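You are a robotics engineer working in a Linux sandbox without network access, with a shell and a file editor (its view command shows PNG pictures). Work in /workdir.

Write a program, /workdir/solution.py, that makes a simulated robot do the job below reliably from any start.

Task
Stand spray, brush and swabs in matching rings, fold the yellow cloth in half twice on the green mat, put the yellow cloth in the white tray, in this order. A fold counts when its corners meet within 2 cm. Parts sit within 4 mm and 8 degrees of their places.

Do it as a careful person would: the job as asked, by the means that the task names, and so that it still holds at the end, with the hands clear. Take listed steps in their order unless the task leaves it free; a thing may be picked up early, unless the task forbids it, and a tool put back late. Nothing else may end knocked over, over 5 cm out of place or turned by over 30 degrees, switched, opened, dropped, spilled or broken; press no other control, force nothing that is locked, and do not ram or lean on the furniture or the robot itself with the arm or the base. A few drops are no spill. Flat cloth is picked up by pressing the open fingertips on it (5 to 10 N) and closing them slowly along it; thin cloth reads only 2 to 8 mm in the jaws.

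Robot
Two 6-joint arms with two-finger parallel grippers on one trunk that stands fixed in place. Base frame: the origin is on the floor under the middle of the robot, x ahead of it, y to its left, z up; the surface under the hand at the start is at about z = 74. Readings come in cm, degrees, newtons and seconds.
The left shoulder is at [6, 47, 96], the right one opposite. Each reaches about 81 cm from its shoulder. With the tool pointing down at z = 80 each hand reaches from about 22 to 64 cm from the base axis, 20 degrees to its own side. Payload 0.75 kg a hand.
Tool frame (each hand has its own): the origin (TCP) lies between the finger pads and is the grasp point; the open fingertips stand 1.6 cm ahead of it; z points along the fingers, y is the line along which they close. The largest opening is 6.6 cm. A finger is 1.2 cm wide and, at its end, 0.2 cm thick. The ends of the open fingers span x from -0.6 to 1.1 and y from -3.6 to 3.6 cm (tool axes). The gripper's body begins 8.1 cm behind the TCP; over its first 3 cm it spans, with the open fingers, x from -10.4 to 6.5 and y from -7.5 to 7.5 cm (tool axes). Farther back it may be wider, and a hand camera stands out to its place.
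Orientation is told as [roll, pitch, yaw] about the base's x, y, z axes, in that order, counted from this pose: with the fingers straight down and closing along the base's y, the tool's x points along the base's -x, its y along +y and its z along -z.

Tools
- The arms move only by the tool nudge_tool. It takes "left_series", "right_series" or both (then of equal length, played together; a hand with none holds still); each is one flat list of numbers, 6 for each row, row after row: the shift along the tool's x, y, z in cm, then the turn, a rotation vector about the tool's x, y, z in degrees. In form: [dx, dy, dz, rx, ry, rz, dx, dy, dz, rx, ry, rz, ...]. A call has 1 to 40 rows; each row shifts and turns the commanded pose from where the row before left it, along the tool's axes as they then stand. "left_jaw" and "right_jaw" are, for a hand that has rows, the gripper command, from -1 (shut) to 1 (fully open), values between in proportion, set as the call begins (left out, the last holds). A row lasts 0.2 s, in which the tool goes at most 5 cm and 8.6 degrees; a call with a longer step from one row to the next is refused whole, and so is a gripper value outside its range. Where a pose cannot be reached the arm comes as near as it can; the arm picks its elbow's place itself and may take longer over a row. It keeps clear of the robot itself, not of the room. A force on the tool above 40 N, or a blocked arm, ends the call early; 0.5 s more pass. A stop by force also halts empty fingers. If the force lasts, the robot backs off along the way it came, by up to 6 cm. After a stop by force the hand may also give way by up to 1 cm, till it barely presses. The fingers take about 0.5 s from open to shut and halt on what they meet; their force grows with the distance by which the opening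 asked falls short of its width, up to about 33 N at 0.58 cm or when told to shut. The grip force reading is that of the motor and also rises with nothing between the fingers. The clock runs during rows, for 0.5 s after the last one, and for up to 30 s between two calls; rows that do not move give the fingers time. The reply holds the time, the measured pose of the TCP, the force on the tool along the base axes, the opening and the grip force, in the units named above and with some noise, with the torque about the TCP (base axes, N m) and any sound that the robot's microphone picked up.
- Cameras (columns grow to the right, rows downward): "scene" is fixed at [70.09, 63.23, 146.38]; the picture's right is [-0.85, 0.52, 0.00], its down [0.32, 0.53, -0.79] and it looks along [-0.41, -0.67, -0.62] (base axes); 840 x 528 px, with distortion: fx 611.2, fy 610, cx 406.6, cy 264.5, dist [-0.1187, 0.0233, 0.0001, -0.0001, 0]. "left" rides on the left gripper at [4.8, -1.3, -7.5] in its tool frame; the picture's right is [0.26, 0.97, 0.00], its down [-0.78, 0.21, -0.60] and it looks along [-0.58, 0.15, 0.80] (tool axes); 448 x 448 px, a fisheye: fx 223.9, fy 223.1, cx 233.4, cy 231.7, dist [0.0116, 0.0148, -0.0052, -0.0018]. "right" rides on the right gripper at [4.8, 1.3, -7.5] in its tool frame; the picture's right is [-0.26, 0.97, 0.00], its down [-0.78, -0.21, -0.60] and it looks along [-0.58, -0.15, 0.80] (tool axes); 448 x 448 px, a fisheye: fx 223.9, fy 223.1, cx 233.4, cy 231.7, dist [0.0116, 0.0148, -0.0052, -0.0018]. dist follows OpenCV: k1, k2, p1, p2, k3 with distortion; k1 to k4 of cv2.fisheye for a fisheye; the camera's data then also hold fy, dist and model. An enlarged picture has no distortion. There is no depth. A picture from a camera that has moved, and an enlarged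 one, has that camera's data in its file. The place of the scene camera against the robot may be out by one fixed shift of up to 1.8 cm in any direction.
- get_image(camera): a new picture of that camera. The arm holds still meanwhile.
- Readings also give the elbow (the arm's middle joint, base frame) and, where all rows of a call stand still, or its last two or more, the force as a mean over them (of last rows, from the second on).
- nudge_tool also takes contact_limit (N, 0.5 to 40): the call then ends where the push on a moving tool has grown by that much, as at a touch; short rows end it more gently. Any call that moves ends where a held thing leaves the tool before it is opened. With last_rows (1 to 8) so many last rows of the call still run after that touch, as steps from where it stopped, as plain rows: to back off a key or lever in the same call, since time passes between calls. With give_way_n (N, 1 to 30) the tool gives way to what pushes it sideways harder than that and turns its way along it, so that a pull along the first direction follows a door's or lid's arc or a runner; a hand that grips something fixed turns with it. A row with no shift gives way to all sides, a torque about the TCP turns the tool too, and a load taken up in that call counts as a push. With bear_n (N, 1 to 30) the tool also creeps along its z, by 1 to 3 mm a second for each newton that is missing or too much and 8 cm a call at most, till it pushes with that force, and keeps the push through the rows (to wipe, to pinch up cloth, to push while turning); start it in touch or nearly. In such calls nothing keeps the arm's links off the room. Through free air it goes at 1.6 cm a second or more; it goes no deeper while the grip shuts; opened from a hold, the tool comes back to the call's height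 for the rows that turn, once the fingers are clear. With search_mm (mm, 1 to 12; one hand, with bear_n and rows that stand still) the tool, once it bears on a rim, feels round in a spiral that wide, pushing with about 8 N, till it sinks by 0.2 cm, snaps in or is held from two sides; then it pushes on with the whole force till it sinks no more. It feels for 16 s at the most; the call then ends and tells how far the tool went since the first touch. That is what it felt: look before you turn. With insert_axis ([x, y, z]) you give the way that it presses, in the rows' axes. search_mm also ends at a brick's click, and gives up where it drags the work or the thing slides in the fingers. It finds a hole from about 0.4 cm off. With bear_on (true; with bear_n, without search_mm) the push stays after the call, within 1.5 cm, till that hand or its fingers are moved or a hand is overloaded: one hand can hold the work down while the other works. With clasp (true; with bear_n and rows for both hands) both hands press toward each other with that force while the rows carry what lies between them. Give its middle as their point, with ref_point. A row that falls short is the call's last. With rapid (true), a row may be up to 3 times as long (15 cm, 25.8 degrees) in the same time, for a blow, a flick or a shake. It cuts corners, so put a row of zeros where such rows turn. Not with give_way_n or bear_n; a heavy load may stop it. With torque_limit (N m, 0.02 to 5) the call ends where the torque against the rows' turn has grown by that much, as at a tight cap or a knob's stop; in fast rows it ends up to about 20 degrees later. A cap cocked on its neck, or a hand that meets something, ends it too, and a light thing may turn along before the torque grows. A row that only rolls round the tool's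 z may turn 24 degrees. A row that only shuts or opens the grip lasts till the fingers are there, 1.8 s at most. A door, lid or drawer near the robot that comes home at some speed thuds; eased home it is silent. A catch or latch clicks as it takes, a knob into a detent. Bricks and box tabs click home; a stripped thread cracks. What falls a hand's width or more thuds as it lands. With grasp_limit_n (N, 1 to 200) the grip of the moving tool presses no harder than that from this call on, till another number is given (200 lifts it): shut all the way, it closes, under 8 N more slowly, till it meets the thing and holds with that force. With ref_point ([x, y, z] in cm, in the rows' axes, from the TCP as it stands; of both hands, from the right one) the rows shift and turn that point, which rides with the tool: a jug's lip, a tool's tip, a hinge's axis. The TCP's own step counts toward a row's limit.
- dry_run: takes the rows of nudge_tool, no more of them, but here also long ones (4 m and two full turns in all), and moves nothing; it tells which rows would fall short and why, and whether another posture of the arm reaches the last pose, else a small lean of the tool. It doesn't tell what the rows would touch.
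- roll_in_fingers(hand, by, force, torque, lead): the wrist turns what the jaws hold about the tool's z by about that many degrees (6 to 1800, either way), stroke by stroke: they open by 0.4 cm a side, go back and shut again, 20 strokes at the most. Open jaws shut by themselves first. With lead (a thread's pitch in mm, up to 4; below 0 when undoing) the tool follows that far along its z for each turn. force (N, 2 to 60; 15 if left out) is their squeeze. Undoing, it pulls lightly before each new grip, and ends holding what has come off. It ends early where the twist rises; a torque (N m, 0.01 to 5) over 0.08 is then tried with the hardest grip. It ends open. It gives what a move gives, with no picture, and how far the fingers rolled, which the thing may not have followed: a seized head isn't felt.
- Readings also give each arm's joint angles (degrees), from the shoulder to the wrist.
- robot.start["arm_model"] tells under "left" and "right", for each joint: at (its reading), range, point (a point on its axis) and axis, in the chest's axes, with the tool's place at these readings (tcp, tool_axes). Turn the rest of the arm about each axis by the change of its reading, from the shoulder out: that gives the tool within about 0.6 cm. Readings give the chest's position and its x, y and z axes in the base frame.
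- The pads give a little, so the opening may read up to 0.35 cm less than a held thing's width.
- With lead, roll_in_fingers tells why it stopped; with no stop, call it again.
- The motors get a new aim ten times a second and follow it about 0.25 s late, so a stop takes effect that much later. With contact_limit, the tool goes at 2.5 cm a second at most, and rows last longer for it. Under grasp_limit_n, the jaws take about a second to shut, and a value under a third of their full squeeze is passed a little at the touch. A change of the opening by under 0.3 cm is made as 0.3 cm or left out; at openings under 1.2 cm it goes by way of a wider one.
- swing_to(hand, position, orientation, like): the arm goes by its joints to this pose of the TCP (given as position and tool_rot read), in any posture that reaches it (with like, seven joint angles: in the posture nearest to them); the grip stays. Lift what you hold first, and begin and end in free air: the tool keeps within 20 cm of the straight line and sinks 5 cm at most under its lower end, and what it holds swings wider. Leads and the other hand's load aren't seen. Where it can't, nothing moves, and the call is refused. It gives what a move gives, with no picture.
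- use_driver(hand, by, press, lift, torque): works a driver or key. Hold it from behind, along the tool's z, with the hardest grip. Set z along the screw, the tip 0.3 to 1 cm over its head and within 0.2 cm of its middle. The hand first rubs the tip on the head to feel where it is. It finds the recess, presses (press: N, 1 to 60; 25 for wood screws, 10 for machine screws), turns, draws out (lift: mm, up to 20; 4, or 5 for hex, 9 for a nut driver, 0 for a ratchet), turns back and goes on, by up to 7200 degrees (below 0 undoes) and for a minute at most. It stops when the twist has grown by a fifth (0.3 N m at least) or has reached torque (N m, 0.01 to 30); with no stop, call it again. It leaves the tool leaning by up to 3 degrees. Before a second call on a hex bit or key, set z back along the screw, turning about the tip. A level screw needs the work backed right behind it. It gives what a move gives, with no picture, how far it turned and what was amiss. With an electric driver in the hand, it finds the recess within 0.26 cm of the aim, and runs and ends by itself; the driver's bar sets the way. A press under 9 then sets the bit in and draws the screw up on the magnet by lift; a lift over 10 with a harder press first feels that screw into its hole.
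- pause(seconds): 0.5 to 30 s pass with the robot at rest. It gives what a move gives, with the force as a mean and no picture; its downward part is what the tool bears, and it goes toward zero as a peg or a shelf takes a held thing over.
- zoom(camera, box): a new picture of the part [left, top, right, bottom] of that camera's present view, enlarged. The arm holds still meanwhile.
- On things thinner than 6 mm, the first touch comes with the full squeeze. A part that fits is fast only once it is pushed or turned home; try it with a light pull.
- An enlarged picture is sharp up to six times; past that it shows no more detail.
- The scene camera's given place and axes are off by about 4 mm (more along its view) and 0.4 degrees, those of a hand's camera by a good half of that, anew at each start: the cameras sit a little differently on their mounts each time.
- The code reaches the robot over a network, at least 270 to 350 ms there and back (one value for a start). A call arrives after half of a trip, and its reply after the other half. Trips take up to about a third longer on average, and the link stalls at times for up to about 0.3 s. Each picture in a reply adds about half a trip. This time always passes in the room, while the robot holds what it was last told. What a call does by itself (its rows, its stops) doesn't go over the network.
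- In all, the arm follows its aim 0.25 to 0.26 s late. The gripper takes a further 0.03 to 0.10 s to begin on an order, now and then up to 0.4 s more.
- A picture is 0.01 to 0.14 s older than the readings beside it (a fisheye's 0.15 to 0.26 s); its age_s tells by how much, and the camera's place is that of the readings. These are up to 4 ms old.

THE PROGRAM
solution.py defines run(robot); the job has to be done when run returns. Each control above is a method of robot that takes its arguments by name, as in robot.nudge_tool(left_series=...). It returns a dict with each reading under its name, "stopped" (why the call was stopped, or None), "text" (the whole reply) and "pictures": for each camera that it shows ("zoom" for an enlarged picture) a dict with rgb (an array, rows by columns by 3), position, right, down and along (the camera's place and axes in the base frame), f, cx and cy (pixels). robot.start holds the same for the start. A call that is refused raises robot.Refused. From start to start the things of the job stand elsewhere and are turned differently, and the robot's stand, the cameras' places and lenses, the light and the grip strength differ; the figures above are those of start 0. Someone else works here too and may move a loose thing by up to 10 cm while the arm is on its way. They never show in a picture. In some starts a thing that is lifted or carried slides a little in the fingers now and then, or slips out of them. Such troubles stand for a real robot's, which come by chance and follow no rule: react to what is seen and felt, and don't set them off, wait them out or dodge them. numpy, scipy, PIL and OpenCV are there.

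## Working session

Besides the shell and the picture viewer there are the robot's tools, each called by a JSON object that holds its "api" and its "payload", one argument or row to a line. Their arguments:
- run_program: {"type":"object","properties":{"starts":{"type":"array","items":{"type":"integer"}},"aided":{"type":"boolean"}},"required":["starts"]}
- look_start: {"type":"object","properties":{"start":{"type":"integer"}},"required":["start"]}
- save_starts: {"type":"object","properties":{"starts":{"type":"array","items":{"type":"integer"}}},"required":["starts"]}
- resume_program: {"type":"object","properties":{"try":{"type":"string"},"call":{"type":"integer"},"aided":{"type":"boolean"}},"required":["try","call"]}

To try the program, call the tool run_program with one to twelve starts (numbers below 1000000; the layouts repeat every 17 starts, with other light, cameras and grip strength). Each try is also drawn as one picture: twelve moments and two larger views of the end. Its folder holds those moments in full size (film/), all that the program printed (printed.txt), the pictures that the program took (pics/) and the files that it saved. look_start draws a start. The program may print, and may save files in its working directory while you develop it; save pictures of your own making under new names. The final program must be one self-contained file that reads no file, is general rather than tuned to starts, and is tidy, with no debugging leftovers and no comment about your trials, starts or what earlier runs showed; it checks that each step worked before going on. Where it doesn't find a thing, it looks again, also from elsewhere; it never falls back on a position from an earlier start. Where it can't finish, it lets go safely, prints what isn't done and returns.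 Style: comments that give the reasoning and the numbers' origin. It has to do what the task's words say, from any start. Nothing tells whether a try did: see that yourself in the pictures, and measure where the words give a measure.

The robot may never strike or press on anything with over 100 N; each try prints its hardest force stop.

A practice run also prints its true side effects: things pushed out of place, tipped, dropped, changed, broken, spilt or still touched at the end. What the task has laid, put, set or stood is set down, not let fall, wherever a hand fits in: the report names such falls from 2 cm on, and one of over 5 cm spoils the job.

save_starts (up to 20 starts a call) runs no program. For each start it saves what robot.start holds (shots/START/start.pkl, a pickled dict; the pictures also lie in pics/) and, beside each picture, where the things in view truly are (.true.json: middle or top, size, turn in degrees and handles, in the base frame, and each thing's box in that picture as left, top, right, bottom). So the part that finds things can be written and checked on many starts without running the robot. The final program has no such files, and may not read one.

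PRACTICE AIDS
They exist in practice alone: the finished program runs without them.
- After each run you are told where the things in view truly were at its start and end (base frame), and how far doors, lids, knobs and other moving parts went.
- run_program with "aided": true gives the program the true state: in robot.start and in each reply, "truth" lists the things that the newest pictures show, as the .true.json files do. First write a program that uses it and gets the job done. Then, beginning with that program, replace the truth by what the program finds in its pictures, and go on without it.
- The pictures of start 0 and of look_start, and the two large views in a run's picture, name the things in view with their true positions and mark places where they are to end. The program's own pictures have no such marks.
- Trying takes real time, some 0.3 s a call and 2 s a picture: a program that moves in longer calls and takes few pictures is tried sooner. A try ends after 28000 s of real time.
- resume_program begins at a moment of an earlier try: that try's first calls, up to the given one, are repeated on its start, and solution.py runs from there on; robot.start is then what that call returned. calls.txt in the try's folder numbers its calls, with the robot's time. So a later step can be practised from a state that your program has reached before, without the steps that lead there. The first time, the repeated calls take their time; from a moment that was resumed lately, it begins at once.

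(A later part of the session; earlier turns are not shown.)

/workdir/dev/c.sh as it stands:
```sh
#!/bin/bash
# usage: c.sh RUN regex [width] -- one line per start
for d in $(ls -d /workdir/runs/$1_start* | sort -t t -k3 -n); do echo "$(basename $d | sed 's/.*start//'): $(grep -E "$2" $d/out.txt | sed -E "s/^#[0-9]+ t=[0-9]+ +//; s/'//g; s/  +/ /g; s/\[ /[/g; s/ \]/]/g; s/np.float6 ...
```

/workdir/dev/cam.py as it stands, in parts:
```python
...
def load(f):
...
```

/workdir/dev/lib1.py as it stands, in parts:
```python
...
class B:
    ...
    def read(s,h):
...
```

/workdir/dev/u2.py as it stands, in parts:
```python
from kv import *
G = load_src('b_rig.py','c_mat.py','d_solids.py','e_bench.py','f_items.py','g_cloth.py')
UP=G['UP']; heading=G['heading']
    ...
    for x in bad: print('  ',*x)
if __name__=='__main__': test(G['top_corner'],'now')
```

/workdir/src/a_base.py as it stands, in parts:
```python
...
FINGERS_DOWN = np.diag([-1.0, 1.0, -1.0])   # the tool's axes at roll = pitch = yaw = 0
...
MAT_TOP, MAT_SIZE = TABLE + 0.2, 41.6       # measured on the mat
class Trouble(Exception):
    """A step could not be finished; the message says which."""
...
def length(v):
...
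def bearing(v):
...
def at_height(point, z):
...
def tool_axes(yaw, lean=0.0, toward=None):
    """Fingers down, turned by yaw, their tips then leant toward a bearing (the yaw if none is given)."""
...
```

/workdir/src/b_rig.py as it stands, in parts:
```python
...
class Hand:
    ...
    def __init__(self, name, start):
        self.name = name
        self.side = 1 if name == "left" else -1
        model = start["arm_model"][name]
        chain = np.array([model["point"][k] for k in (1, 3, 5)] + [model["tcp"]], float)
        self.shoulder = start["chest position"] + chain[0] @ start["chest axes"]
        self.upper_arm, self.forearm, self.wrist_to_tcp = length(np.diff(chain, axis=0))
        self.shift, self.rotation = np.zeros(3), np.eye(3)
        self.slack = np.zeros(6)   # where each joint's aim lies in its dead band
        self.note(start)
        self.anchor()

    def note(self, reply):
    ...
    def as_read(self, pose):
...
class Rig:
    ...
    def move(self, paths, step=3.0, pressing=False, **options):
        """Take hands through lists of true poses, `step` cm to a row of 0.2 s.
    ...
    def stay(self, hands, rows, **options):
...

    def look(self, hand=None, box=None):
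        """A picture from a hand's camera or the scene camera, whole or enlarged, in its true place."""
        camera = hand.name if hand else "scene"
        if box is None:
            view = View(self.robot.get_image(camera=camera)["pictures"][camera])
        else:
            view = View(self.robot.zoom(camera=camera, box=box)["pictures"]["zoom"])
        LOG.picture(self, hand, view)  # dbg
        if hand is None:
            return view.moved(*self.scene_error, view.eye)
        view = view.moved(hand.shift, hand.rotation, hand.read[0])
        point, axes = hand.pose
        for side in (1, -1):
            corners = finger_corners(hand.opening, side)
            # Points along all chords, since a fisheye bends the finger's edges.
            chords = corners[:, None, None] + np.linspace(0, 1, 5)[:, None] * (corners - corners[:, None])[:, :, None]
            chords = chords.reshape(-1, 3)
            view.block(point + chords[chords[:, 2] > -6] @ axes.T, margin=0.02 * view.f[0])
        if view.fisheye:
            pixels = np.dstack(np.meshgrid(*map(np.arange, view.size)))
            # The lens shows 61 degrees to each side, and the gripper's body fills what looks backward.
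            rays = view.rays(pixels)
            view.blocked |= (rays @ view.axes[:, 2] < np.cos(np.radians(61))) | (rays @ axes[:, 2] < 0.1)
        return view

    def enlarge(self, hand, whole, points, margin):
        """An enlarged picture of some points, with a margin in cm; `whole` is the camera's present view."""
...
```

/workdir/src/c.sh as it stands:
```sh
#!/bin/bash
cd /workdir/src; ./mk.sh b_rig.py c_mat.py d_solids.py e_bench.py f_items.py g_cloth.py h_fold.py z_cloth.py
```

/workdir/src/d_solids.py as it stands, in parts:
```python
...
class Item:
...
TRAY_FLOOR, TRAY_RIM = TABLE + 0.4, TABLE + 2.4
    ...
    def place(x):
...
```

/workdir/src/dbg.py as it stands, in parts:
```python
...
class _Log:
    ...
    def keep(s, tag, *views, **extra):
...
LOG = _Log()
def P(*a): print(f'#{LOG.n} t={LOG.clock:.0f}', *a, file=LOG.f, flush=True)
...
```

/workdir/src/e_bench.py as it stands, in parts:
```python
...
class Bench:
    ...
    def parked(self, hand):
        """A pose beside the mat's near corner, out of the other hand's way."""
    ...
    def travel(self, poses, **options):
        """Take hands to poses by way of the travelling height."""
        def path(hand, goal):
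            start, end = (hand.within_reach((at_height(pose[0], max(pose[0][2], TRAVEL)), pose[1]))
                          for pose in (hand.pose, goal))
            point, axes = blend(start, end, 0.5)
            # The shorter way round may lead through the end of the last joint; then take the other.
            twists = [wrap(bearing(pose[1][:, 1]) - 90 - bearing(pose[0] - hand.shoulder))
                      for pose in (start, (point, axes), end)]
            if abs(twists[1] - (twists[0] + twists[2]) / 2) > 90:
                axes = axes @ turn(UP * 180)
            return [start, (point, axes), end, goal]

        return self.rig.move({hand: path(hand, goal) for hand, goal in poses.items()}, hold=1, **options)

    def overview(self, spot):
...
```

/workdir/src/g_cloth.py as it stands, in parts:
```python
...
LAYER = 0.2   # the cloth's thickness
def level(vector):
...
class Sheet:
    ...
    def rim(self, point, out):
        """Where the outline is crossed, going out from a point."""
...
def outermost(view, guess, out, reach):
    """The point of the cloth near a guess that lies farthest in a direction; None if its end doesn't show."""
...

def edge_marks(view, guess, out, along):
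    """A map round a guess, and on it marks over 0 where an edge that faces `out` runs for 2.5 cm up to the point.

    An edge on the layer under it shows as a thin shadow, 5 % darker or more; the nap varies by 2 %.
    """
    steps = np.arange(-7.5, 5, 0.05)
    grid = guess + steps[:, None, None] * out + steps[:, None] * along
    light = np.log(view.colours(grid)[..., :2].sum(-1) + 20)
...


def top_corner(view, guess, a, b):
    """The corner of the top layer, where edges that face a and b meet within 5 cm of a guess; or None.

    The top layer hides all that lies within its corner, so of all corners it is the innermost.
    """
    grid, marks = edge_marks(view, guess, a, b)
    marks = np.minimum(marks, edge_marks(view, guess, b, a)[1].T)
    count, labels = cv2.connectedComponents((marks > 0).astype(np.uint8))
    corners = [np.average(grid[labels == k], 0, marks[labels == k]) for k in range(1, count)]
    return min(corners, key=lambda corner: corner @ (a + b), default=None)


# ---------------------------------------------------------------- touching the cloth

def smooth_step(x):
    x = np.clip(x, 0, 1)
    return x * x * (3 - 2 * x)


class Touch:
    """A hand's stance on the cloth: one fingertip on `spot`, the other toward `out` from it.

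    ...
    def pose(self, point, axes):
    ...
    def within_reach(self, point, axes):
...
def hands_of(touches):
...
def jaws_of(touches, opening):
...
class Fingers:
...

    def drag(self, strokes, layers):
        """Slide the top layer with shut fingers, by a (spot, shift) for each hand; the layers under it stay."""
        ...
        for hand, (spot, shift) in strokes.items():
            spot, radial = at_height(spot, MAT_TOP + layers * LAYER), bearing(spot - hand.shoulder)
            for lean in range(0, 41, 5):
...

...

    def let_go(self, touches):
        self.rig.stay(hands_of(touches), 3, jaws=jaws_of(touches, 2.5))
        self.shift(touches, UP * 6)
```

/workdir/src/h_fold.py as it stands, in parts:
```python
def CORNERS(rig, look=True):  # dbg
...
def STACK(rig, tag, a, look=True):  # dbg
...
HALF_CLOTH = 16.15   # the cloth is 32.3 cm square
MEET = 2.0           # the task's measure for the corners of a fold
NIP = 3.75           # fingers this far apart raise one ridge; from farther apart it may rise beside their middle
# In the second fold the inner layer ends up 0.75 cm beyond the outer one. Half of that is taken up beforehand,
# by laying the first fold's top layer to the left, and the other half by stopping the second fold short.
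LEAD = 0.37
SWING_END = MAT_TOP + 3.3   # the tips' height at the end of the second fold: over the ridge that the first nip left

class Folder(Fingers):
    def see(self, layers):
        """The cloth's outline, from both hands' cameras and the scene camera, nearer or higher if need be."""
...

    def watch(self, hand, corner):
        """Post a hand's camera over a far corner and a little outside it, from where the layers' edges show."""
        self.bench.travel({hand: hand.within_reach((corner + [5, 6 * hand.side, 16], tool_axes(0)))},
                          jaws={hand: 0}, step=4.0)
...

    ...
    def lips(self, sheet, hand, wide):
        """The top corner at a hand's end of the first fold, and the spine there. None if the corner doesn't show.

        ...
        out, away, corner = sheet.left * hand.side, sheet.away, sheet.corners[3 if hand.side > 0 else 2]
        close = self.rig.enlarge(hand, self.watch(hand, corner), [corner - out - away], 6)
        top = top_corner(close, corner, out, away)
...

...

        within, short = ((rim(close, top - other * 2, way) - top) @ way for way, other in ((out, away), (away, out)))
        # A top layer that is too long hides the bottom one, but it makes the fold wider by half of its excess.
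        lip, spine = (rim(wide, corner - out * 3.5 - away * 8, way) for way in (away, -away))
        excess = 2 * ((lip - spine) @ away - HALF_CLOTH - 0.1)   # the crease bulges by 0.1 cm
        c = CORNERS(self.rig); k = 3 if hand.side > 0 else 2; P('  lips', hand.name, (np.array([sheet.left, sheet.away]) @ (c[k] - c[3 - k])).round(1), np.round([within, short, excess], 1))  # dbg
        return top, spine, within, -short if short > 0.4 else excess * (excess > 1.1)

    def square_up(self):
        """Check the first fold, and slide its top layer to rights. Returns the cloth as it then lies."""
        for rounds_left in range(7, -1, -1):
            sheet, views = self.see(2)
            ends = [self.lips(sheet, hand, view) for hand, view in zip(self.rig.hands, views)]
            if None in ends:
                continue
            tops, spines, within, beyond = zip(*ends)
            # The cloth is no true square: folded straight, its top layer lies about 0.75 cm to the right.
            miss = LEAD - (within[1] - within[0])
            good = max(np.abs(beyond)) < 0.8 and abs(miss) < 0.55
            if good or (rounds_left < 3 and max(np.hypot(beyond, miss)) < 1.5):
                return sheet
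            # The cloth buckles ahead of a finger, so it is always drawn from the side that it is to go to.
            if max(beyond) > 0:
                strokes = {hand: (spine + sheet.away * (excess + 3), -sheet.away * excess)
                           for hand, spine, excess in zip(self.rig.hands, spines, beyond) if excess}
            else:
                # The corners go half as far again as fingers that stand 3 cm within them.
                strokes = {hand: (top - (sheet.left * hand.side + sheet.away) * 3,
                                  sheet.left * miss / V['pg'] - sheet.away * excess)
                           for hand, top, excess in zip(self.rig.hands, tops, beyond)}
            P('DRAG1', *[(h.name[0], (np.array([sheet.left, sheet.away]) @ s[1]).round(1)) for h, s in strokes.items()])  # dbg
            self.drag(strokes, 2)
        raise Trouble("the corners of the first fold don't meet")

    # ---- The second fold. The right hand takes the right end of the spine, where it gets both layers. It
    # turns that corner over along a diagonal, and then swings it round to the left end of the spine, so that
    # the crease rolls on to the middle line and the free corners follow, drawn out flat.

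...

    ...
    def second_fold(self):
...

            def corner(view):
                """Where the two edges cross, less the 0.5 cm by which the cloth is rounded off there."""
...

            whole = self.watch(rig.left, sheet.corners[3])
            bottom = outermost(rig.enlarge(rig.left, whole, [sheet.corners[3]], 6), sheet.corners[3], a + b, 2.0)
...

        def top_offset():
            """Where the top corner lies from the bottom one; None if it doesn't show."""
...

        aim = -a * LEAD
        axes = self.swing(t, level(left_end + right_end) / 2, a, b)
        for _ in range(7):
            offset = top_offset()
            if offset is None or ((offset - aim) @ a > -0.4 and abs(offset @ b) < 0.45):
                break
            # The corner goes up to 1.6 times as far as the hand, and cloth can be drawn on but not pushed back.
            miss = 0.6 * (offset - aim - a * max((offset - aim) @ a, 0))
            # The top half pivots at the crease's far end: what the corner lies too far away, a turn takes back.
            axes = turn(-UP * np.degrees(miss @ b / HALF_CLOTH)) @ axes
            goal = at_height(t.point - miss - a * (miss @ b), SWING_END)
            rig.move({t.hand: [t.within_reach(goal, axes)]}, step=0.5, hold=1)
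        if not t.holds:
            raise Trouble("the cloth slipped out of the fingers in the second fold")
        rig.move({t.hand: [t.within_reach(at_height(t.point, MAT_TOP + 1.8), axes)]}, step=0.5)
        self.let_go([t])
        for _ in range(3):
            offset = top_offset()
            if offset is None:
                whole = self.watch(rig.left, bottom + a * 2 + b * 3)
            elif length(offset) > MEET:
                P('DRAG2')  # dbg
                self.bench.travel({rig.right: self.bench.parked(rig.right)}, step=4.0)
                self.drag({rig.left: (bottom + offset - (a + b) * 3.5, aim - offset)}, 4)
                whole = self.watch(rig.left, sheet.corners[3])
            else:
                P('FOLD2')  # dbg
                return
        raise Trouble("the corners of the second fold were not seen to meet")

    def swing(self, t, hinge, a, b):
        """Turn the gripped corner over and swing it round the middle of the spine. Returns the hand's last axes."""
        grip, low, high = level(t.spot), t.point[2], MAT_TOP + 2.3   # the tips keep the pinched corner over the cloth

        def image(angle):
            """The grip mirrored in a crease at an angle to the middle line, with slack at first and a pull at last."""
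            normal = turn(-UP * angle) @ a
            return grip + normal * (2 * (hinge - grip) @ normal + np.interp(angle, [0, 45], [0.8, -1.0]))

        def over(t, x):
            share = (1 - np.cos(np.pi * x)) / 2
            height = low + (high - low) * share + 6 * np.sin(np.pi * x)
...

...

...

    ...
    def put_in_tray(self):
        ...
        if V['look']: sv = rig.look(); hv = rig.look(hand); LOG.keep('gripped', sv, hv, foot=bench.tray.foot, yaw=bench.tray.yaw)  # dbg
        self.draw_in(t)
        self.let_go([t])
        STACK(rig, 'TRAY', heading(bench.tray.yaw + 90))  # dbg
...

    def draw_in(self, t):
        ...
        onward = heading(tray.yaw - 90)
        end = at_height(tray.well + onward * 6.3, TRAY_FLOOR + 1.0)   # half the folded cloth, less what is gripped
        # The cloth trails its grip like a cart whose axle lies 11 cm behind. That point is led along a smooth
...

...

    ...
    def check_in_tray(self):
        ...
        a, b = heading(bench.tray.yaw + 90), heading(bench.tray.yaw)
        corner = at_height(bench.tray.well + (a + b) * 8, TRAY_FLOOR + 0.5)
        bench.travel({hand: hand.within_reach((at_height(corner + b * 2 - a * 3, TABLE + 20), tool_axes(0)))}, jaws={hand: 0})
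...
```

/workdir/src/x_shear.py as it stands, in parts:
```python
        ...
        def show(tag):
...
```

View /tmp/m.png

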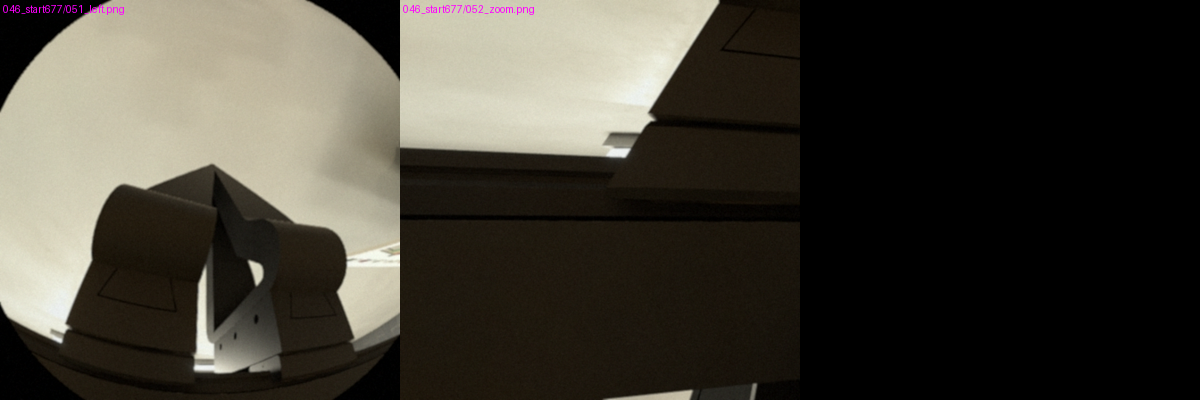

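```bash
cd /workdir/dev; cat > u4.py <<'E'
from u2 import *
turn=G['turn']
T=[];F=[]
off={}
for f,v,g,a,b,t in cases:
    c=G['top_corner'](v,g,a,b)
    if c is not None: off.setdefault(os.path.dirname(f),[]).append((c-t)[:2])
for f,v,g,a,b,t in cases:
    if '/046_' not in f and not ('/044_' in f): continue
    if '677' in f or '658' in f: continue
    t=t.copy(); t[:2]+=np.median(off[os.path.dirname(f)],0)
    if '/044_' in f and (t-g)@b<-1.2: continue
    for ang in (-2,0,2):
        R=turn(UP*ang); A,B=R@a,R@b
        grid,m=G['edge_marks'](v,g,A,B); m=np.minimum(m,G['edge_marks'](v,g,B,A)[1].T)
        n,l=cv2.connectedComponents((m>0).astype(np.uint8))
        for k in range(1,n):
            c=np.average(grid[l==k],0,m[l==k]); e=c-t
            row=(f[14:-4].replace('_start','/').replace('keep_',''),int((l==k).sum()),round(float(m[l==k].max()),3),round(e@a,1),round(e@b,1))
            if max(abs(e@a),abs(e@b))<0.6: T.append(row)
            elif e@a<0.4 and e@b<0.4: F.append(row)
print(len(T),np.percentile([r[1] for r in T],[0,2,5,10,25,50]),np.percentile([r[2] for r in T],[0,2,5,10,25,50]))
print([r for r in T if r[2]<0.004][:14])
for r in F: print(r)
E
python3 u4.py | sed 's/np.float64//g'
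```

```text
559 [  1.    1.    2.   24.8  74.  105. ] [0.   0.   0.   0.   0.02 0.02]
[('044/376/153_top', 4, 0.002, (-0.2), (0.3)), ('044/376/153_top', 1, 0.001, (-0.2), (0.5)), ('044/376/174_top', 4, 0.003, (-0.4), (-0.6)), ('044/376/174_top', 7, 0.003, (-0.5), (0.0)), ('044/376/174_top', 1, 0.0, (-0.3), (-0.5)), ('044/431/164_top', 2, 0.0, (-0.2), (-0.1)), ('044/431/164_top', 24, 0.003, (0.0), (-0.3)), ('044/431/164_top', 4, 0.001, (-0.2), (-0.1)), ('044/431/164_top', 17, 0.002, (0.0), (-0.3)), ('044/431/164_top', 3, 0.001, (-0.2), (-0.1)), ('044/431/164_top', 16, 0.002, (0.0), (-0.4)), ('044/467/161_top', 1, 0.0, (0.1), (-0.2)), ('044/503/134_top', 9, 0.001, (0.3), (0.6)), ('044/503/134_top', 1, 0.0, (0.3), (0.4))]
('044/394/193_top', 20, 0.019, (-1.5), (-5.7))
('044/394/193_top', 10, 0.009, (-1.4), (-5.7))
('044/413/170_top', 47, 0.022, (-1.0), (-6.7))
('044/413/170_top', 42, 0.022, (-1.0), (-6.7))
('044/413/170_top', 30, 0.017, (-1.0), (-6.7))
('044/431/164_top', 36, 0.013, (-1.6), (0.0))
('044/431/164_top', 26, 0.01, (-1.6), (0.0))
('044/431/164_top', 20, 0.007, (-1.5), (-0.0))
('044/449/162_top', 74, 0.022, (-1.4), (0.0))
('044/449/162_top', 63, 0.022, (-1.4), (0.0))
('044/449/162_top', 49, 0.022, (-1.3), (-0.0))
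('044/467/161_top', 90, 0.022, (-0.8), (-5.4))
('044/467/161_top', 4, 0.002, (-0.7), (-5.9))
('044/467/161_top', 90, 0.022, (-0.8), (-5.5))
('044/467/161_top', 3, 0.003, (-0.7), (-6.0))
('044/467/161_top', 99, 0.022, (-0.8), (-5.5))
('046/563/052_lip_left', 3, 0.002, (-0.6), (-0.2))
```

```bash
cd /workdir/src; python3 - <<'E'
s=open('g_cloth.py').read()
a=s.index('def top_corner'); b=s.index('# ---------------------------------------------------------------- touching')
s=s[:a]+'''def top_corner(view, guess, a, b):
    """The corner of the top layer, where edges that face a and b meet within 5 cm of a guess; or None.

    The top layer hides all that lies within its corner. So it is the innermost of the corners whose two edges
    run on inward past all the others; a lower corner that peeps out at one side has an edge that ends at it.
    """
    grid, side = edge_marks(view, guess, a, b)
    lip = edge_marks(view, guess, b, a)[1].T
    marks = np.minimum(side, lip)
    count, labels = cv2.connectedComponents((marks > 0).astype(np.uint8))
    # A true corner's mark reaches 0.02; specks of the nap stay under 0.004.
    corners = [np.average(np.argwhere(labels == k), 0, marks[labels == k]).round().astype(int)
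               for k in range(1, count) if marks[labels == k].max() > 0.005]
    if not corners:
        return None
    row, column = np.min(corners, 0)
    whole = [(i, j) for i, j in corners if min(side[i - 8:i + 9, column].max(), lip[row, j - 8:j + 9].max()) > 0]
    return grid[tuple(min(whole or corners, key=sum))]


'''+s[b:]
s=s.replace('''    def let_go(self, touches):
        self.rig.stay(hands_of(touches), 3, jaws=jaws_of(touches, 2.5))''','''    def let_go(self, touches, opening=2.5):
        self.rig.stay(hands_of(touches), 3, jaws=jaws_of(touches, opening))''')
open('g_cloth.py','w').write(s)
E
cd ../dev; python3 u2.py | grep -v -E "044/|677"
```

```text
now 214 bad 26 sd [0.13 0.12]
   043/358/145_top [0.4, 1.8] [-1.1, 1.2]
   043/358/156_top [0.4, 2.0] [-1.1, 1.2]
```

```bash
cd /workdir; python3 - <<'E'
import pickle, numpy as np
L=pickle.load(open('runs/046_start677/log.pkl','rb'))['calls']
for c in L:
    if c['n'] in (2,26,30,36,40): print(c['n'], c['stopped'], c['left']['joints'], c['left']['read'][0].round(1), c['left']['aim'][0].round(1))
E
grep -n -A3 -E "^(30|36) " runs/046_start677/calls.txt | head
```

```text
2 None [35.9, 12.3, 0.0, 102.1, 0.5, 66.5, 35.7] [37.7 23.9 91.7] [37.8 23.9 91.5]
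26 None [32.8, 17.9, 0.0, 88.5, 1.1, 74.7, 32.3] [42.2 23.2 94.3] [42.5 23.3 93.9]
30 None [0.1, 70.2, 0.0, 36.5, -174.5, 15.5, 173.0] [85.  47.4 91.6] [88.5 50.  91.8]
36 None [0.0, 70.4, 0.0, 36.4, -175.9, 17.8, 174.4] [85.  47.5 92.1] [42.4 23.  93.8]
40 None [-0.1, 70.4, 0.0, 36.9, -175.0, 19.3, 173.5] [84.8 47.7 92.2] [51.8 25.  90.4]
30:30 64.5 s nudge_tool
31-31 64.8 s get_image
32-32 65.2 s zoom
33-33 67.6 s nudge_tool
--
36:36 69.9 s nudge_tool
37-37 70.2 s get_image
38-38 70.7 s get_image
39-39 71.1 s get_image
```

```bash
cd /workdir/src; python3 - <<'E'
s=open('b_rig.py').read()
s=s.replace('''        self.slack = np.zeros(6)   # where each joint's aim lies in its dead band
''','''        self.slack = np.zeros(6)   # where each joint's aim lies in its dead band
        self.first_posture = list(start[name + "_joint angles"])
''')
s=s.replace('''    def look(self, hand=None''','''    def unwind(self, hand, pose):
        """Go to a pose by the joints, into the posture of the start: for an arm that has run into its limits."""
        point, axes = hand.as_read(pose)
        angles = Rotation.from_matrix(axes @ FINGERS_DOWN).as_euler("xyz", degrees=True)
        hand.note(self.robot.swing_to(hand=hand.name, position=point.tolist(), orientation=angles.tolist(),
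                                      like=hand.first_posture))
        hand.goal, hand.aim, hand.slack = hand.read, hand.read, np.zeros(6)

    def look(self, hand=None''')
open('b_rig.py','w').write(s)
s=open('e_bench.py').read()
s=s.replace('''        return self.rig.move({hand: path(hand, goal) for hand, goal in poses.items()}, hold=1, **options)
''','''        stopped = self.rig.move({hand: path(hand, goal) for hand, goal in poses.items()}, hold=1, **options)
        stuck = [hand for hand, goal in poses.items() if length(hand.pose[0] - goal[0]) > 5]
        if stuck and not stopped:
            P('STUCK', [h.name for h in stuck])  # dbg
            for hand in stuck:
                self.rig.unwind(hand, self.parked(hand))
            self.rig.move({hand: path(hand, goal) for hand, goal in poses.items()}, hold=1, **options)
''')
open('e_bench.py','w').write(s)

s=open('h_fold.py').read()
a=s.index('# In the second fold the inner layer'); b=s.index('SWING_END =')
s=s[:a]+'''# The inner layer takes the shorter way round the second crease, so it ends 1.1 to 1.4 cm beyond the outer one
# (measured). The four corners lie closest if the first fold's top layer is laid a little to the left, and the
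# second fold's top corner stops short of it.
LEAD, SHORT = 0.35, 0.95
'''+s[b:]
a=s.index('        # A top layer that is too long hides'); b=s.index('    # ---- The second fold.')
s=s[:a]+'''        # A top layer that is too long hides the bottom one, but it makes the fold wider by half of its excess.
        lip, spine = (rim(wide, corner - out * 3.5 - away * 8, way) for way in (away, -away))
        excess = 2 * ((lip - spine) @ away - HALF_CLOTH - 0.1)   # the crease bulges by 0.1 cm
        c = CORNERS(self.rig); k = 3 if hand.side > 0 else 2; P('  lips', hand.name, (np.array([sheet.left, sheet.away]) @ (c[k] - c[3 - k])).round(1), np.round([within, short, excess, 2 * ((top - spine) @ away - HALF_CLOTH)], 1))  # dbg
        return top, spine, within, -short if short > 0.45 else excess * (excess > 1.0)

    def square_up(self):
        """Check the first fold, and slide its top layer to rights. Returns the cloth as it then lies."""
        for rounds_left in range(7, -1, -1):
            sheet, views = self.see(2)
            ends = [self.lips(sheet, hand, view) for hand, view in zip(self.rig.hands, views)]
            if None in ends:
                continue
            tops, spines, within, beyond = zip(*ends)
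            # The cloth is no true square: folded straight, its top layer lies about 0.75 cm to the right.
            miss = LEAD - (within[1] - within[0])
            good = max(np.abs(beyond)) < 0.8 and abs(miss) < 0.65
            if good or (rounds_left < 3 and max(np.hypot(beyond, miss)) < 1.5):
                return sheet
            # The cloth buckles ahead of a finger, so it is always drawn from the side that it is to go to.
            if max(beyond) > 0:
                # Too far back does no harm: a layer that falls short can be drawn exactly to its place.
                strokes = {hand: (spine + sheet.away * (excess + 4), -sheet.away * (excess + 1))
                           for hand, spine, excess in zip(self.rig.hands, spines, beyond) if excess > 0}
            else:
                # Drawn sideways, the layer also turns, so that its leading corner loses a third of the way.
                turned = miss - 0.5 * (beyond[0] - beyond[1])
                strokes = {hand: (top - (sheet.left * hand.side + sheet.away) * 3,
                                  sheet.left * miss * 0.9 + sheet.away * (max(turned * hand.side, 0) / 3 - excess))
                           for hand, top, excess in zip(self.rig.hands, tops, beyond)}
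            P('DRAG1', *[h.name[0] + str((np.array([sheet.left, sheet.away]) @ s[1]).round(1)) for h, s in strokes.items()])  # dbg
            self.drag(strokes, 2)
        raise Trouble("the corners of the first fold don't meet")

'''+s[b:]
a=s.index('        def top_offset():'); b=s.index('    def swing(')
s=s[:a]+'''        axes = self.swing(t, level(left_end + right_end) / 2, a, b)
        for _ in range(7):
            top, outer = self.stack_corner(rig.left, whole, bottom - a, a, b)
            if top is None:
                break
            short, beyond = (bottom - top) @ a - SHORT, (top - bottom) @ b
            if (outer - bottom) @ a > 0.25:   # the inner layer already peeps out over the bottom one
                short = min(short, 0.5 - (outer - bottom) @ a)
            P('  top', np.round([(top - bottom) @ a, beyond, (outer - bottom) @ a], 1))  # dbg
            if short < 0.35 and abs(beyond) < 0.45:
                break
            # The corner goes up to 1.6 times as far as the hand, and cloth can be drawn on but not pushed back.
            # The top half pivots at the crease's far end: what the corner lies too far away, a turn takes back.
            axes = turn(-UP * np.degrees(0.6 * beyond / HALF_CLOTH)) @ axes
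            goal = at_height(t.point + 0.6 * (a * max(short, 0) - (a + b) * beyond), SWING_END)
            rig.move({t.hand: [t.within_reach(goal, axes)]}, step=0.5, hold=1)
        if not t.holds:
            raise Trouble("the cloth slipped out of the fingers in the second fold")
        rig.move({t.hand: [t.within_reach(at_height(t.point, MAT_TOP + 1.8), axes)]}, step=0.5)
        self.let_go([t])
        self.bench.travel({rig.right: self.bench.parked(rig.right)}, step=4.0)
        self.even_up(rig.left, bottom, a, b)

    def stack_corner(self, hand, whole, guess, a, b):
        """The top corner of the twice folded cloth and the corner that lies farthest out along a; or None, None."""
        close = self.rig.enlarge(hand, whole, [guess], 6.5)
        top = top_corner(close, guess, a, b)
        outer = None if top is None else outermost(close, top + a * 1.5, a + b / 2, 4.0)
        LOG.keep('top', close, bottom=guess + a); LOG.image(close.rgb, 'top'); STACK(self.rig, 'TOP', a)  # dbg
        return (None, None) if outer is None else (top, outer)

    def even_up(self, hand, corner, a, b):
        """Check that the four corners meet, and draw the top one out if it falls short of the others."""
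        apart = np.inf
        for attempt in range(4):
            whole = self.watch(hand, corner + (a + b) * (attempt if apart == np.inf else 0), 1)
            top, outer = self.stack_corner(hand, whole, corner - a, a, b)
            if top is None:
                continue
            apart = length(outer - top)
            P('EVEN', np.round([(outer - top) @ a, (outer - top) @ b], 1))  # dbg
            if apart < 1.65 or attempt == 3:
                break
            self.drag({hand: (top - (a + b) * 3, (outer - top) * (1 - 0.9 / apart))}, corner[2] + 2 * LAYER)
        if apart > MEET:
            P('APART')  # dbg

'''+s[b:]
s=s.replace('''    def watch(self, hand, corner):
        """Post a hand's camera over a far corner and a little outside it, from where the layers' edges show."""
        self.bench.travel({hand: hand.within_reach((corner + [5, 6 * hand.side, 16], tool_axes(0)))},''','''    def watch(self, hand, corner, side):
        """Post a hand's camera over a far corner and a little outside it, from where the layers' edges show."""
        self.bench.travel({hand: hand.within_reach((corner + [5, 6 * side, 16], tool_axes(0)))},''')
s=s.replace('self.watch(hand, corner), [corner - out','self.watch(hand, corner, hand.side), [corner - out')
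s=s.replace('self.watch(rig.left, sheet.corners[3])','self.watch(rig.left, sheet.corners[3], 1)')
s=s.replace('self.drag(strokes, 2)','self.drag(strokes, MAT_TOP + 2 * LAYER)')
s=s.replace('tray.well + onward * 6.3','tray.well + onward * 6.9')
s=s.replace('''        self.draw_in(t)
        self.let_go([t])''','''        self.draw_in(t)
        self.let_go([t], 1.6)''')
a=s.index('        corner = at_height(bench.tray.well + (a + b) * 8')
s=s[:a]+'''        self.even_up(hand, at_height(bench.tray.well + (a + b) * 8, TRAY_FLOOR + 2 * LAYER), a, b)


'''
open('h_fold.py','w').write(s)
s=open('g_cloth.py').read()
s=s.replace('def drag(self, strokes, layers):','def drag(self, strokes, z):').replace('at_height(spot, MAT_TOP + layers * LAYER), bearing(spot','at_height(spot, z), bearing(spot')
open('g_cloth.py','w').write(s)
E
./c.sh
```

```text
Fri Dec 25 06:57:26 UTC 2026
```

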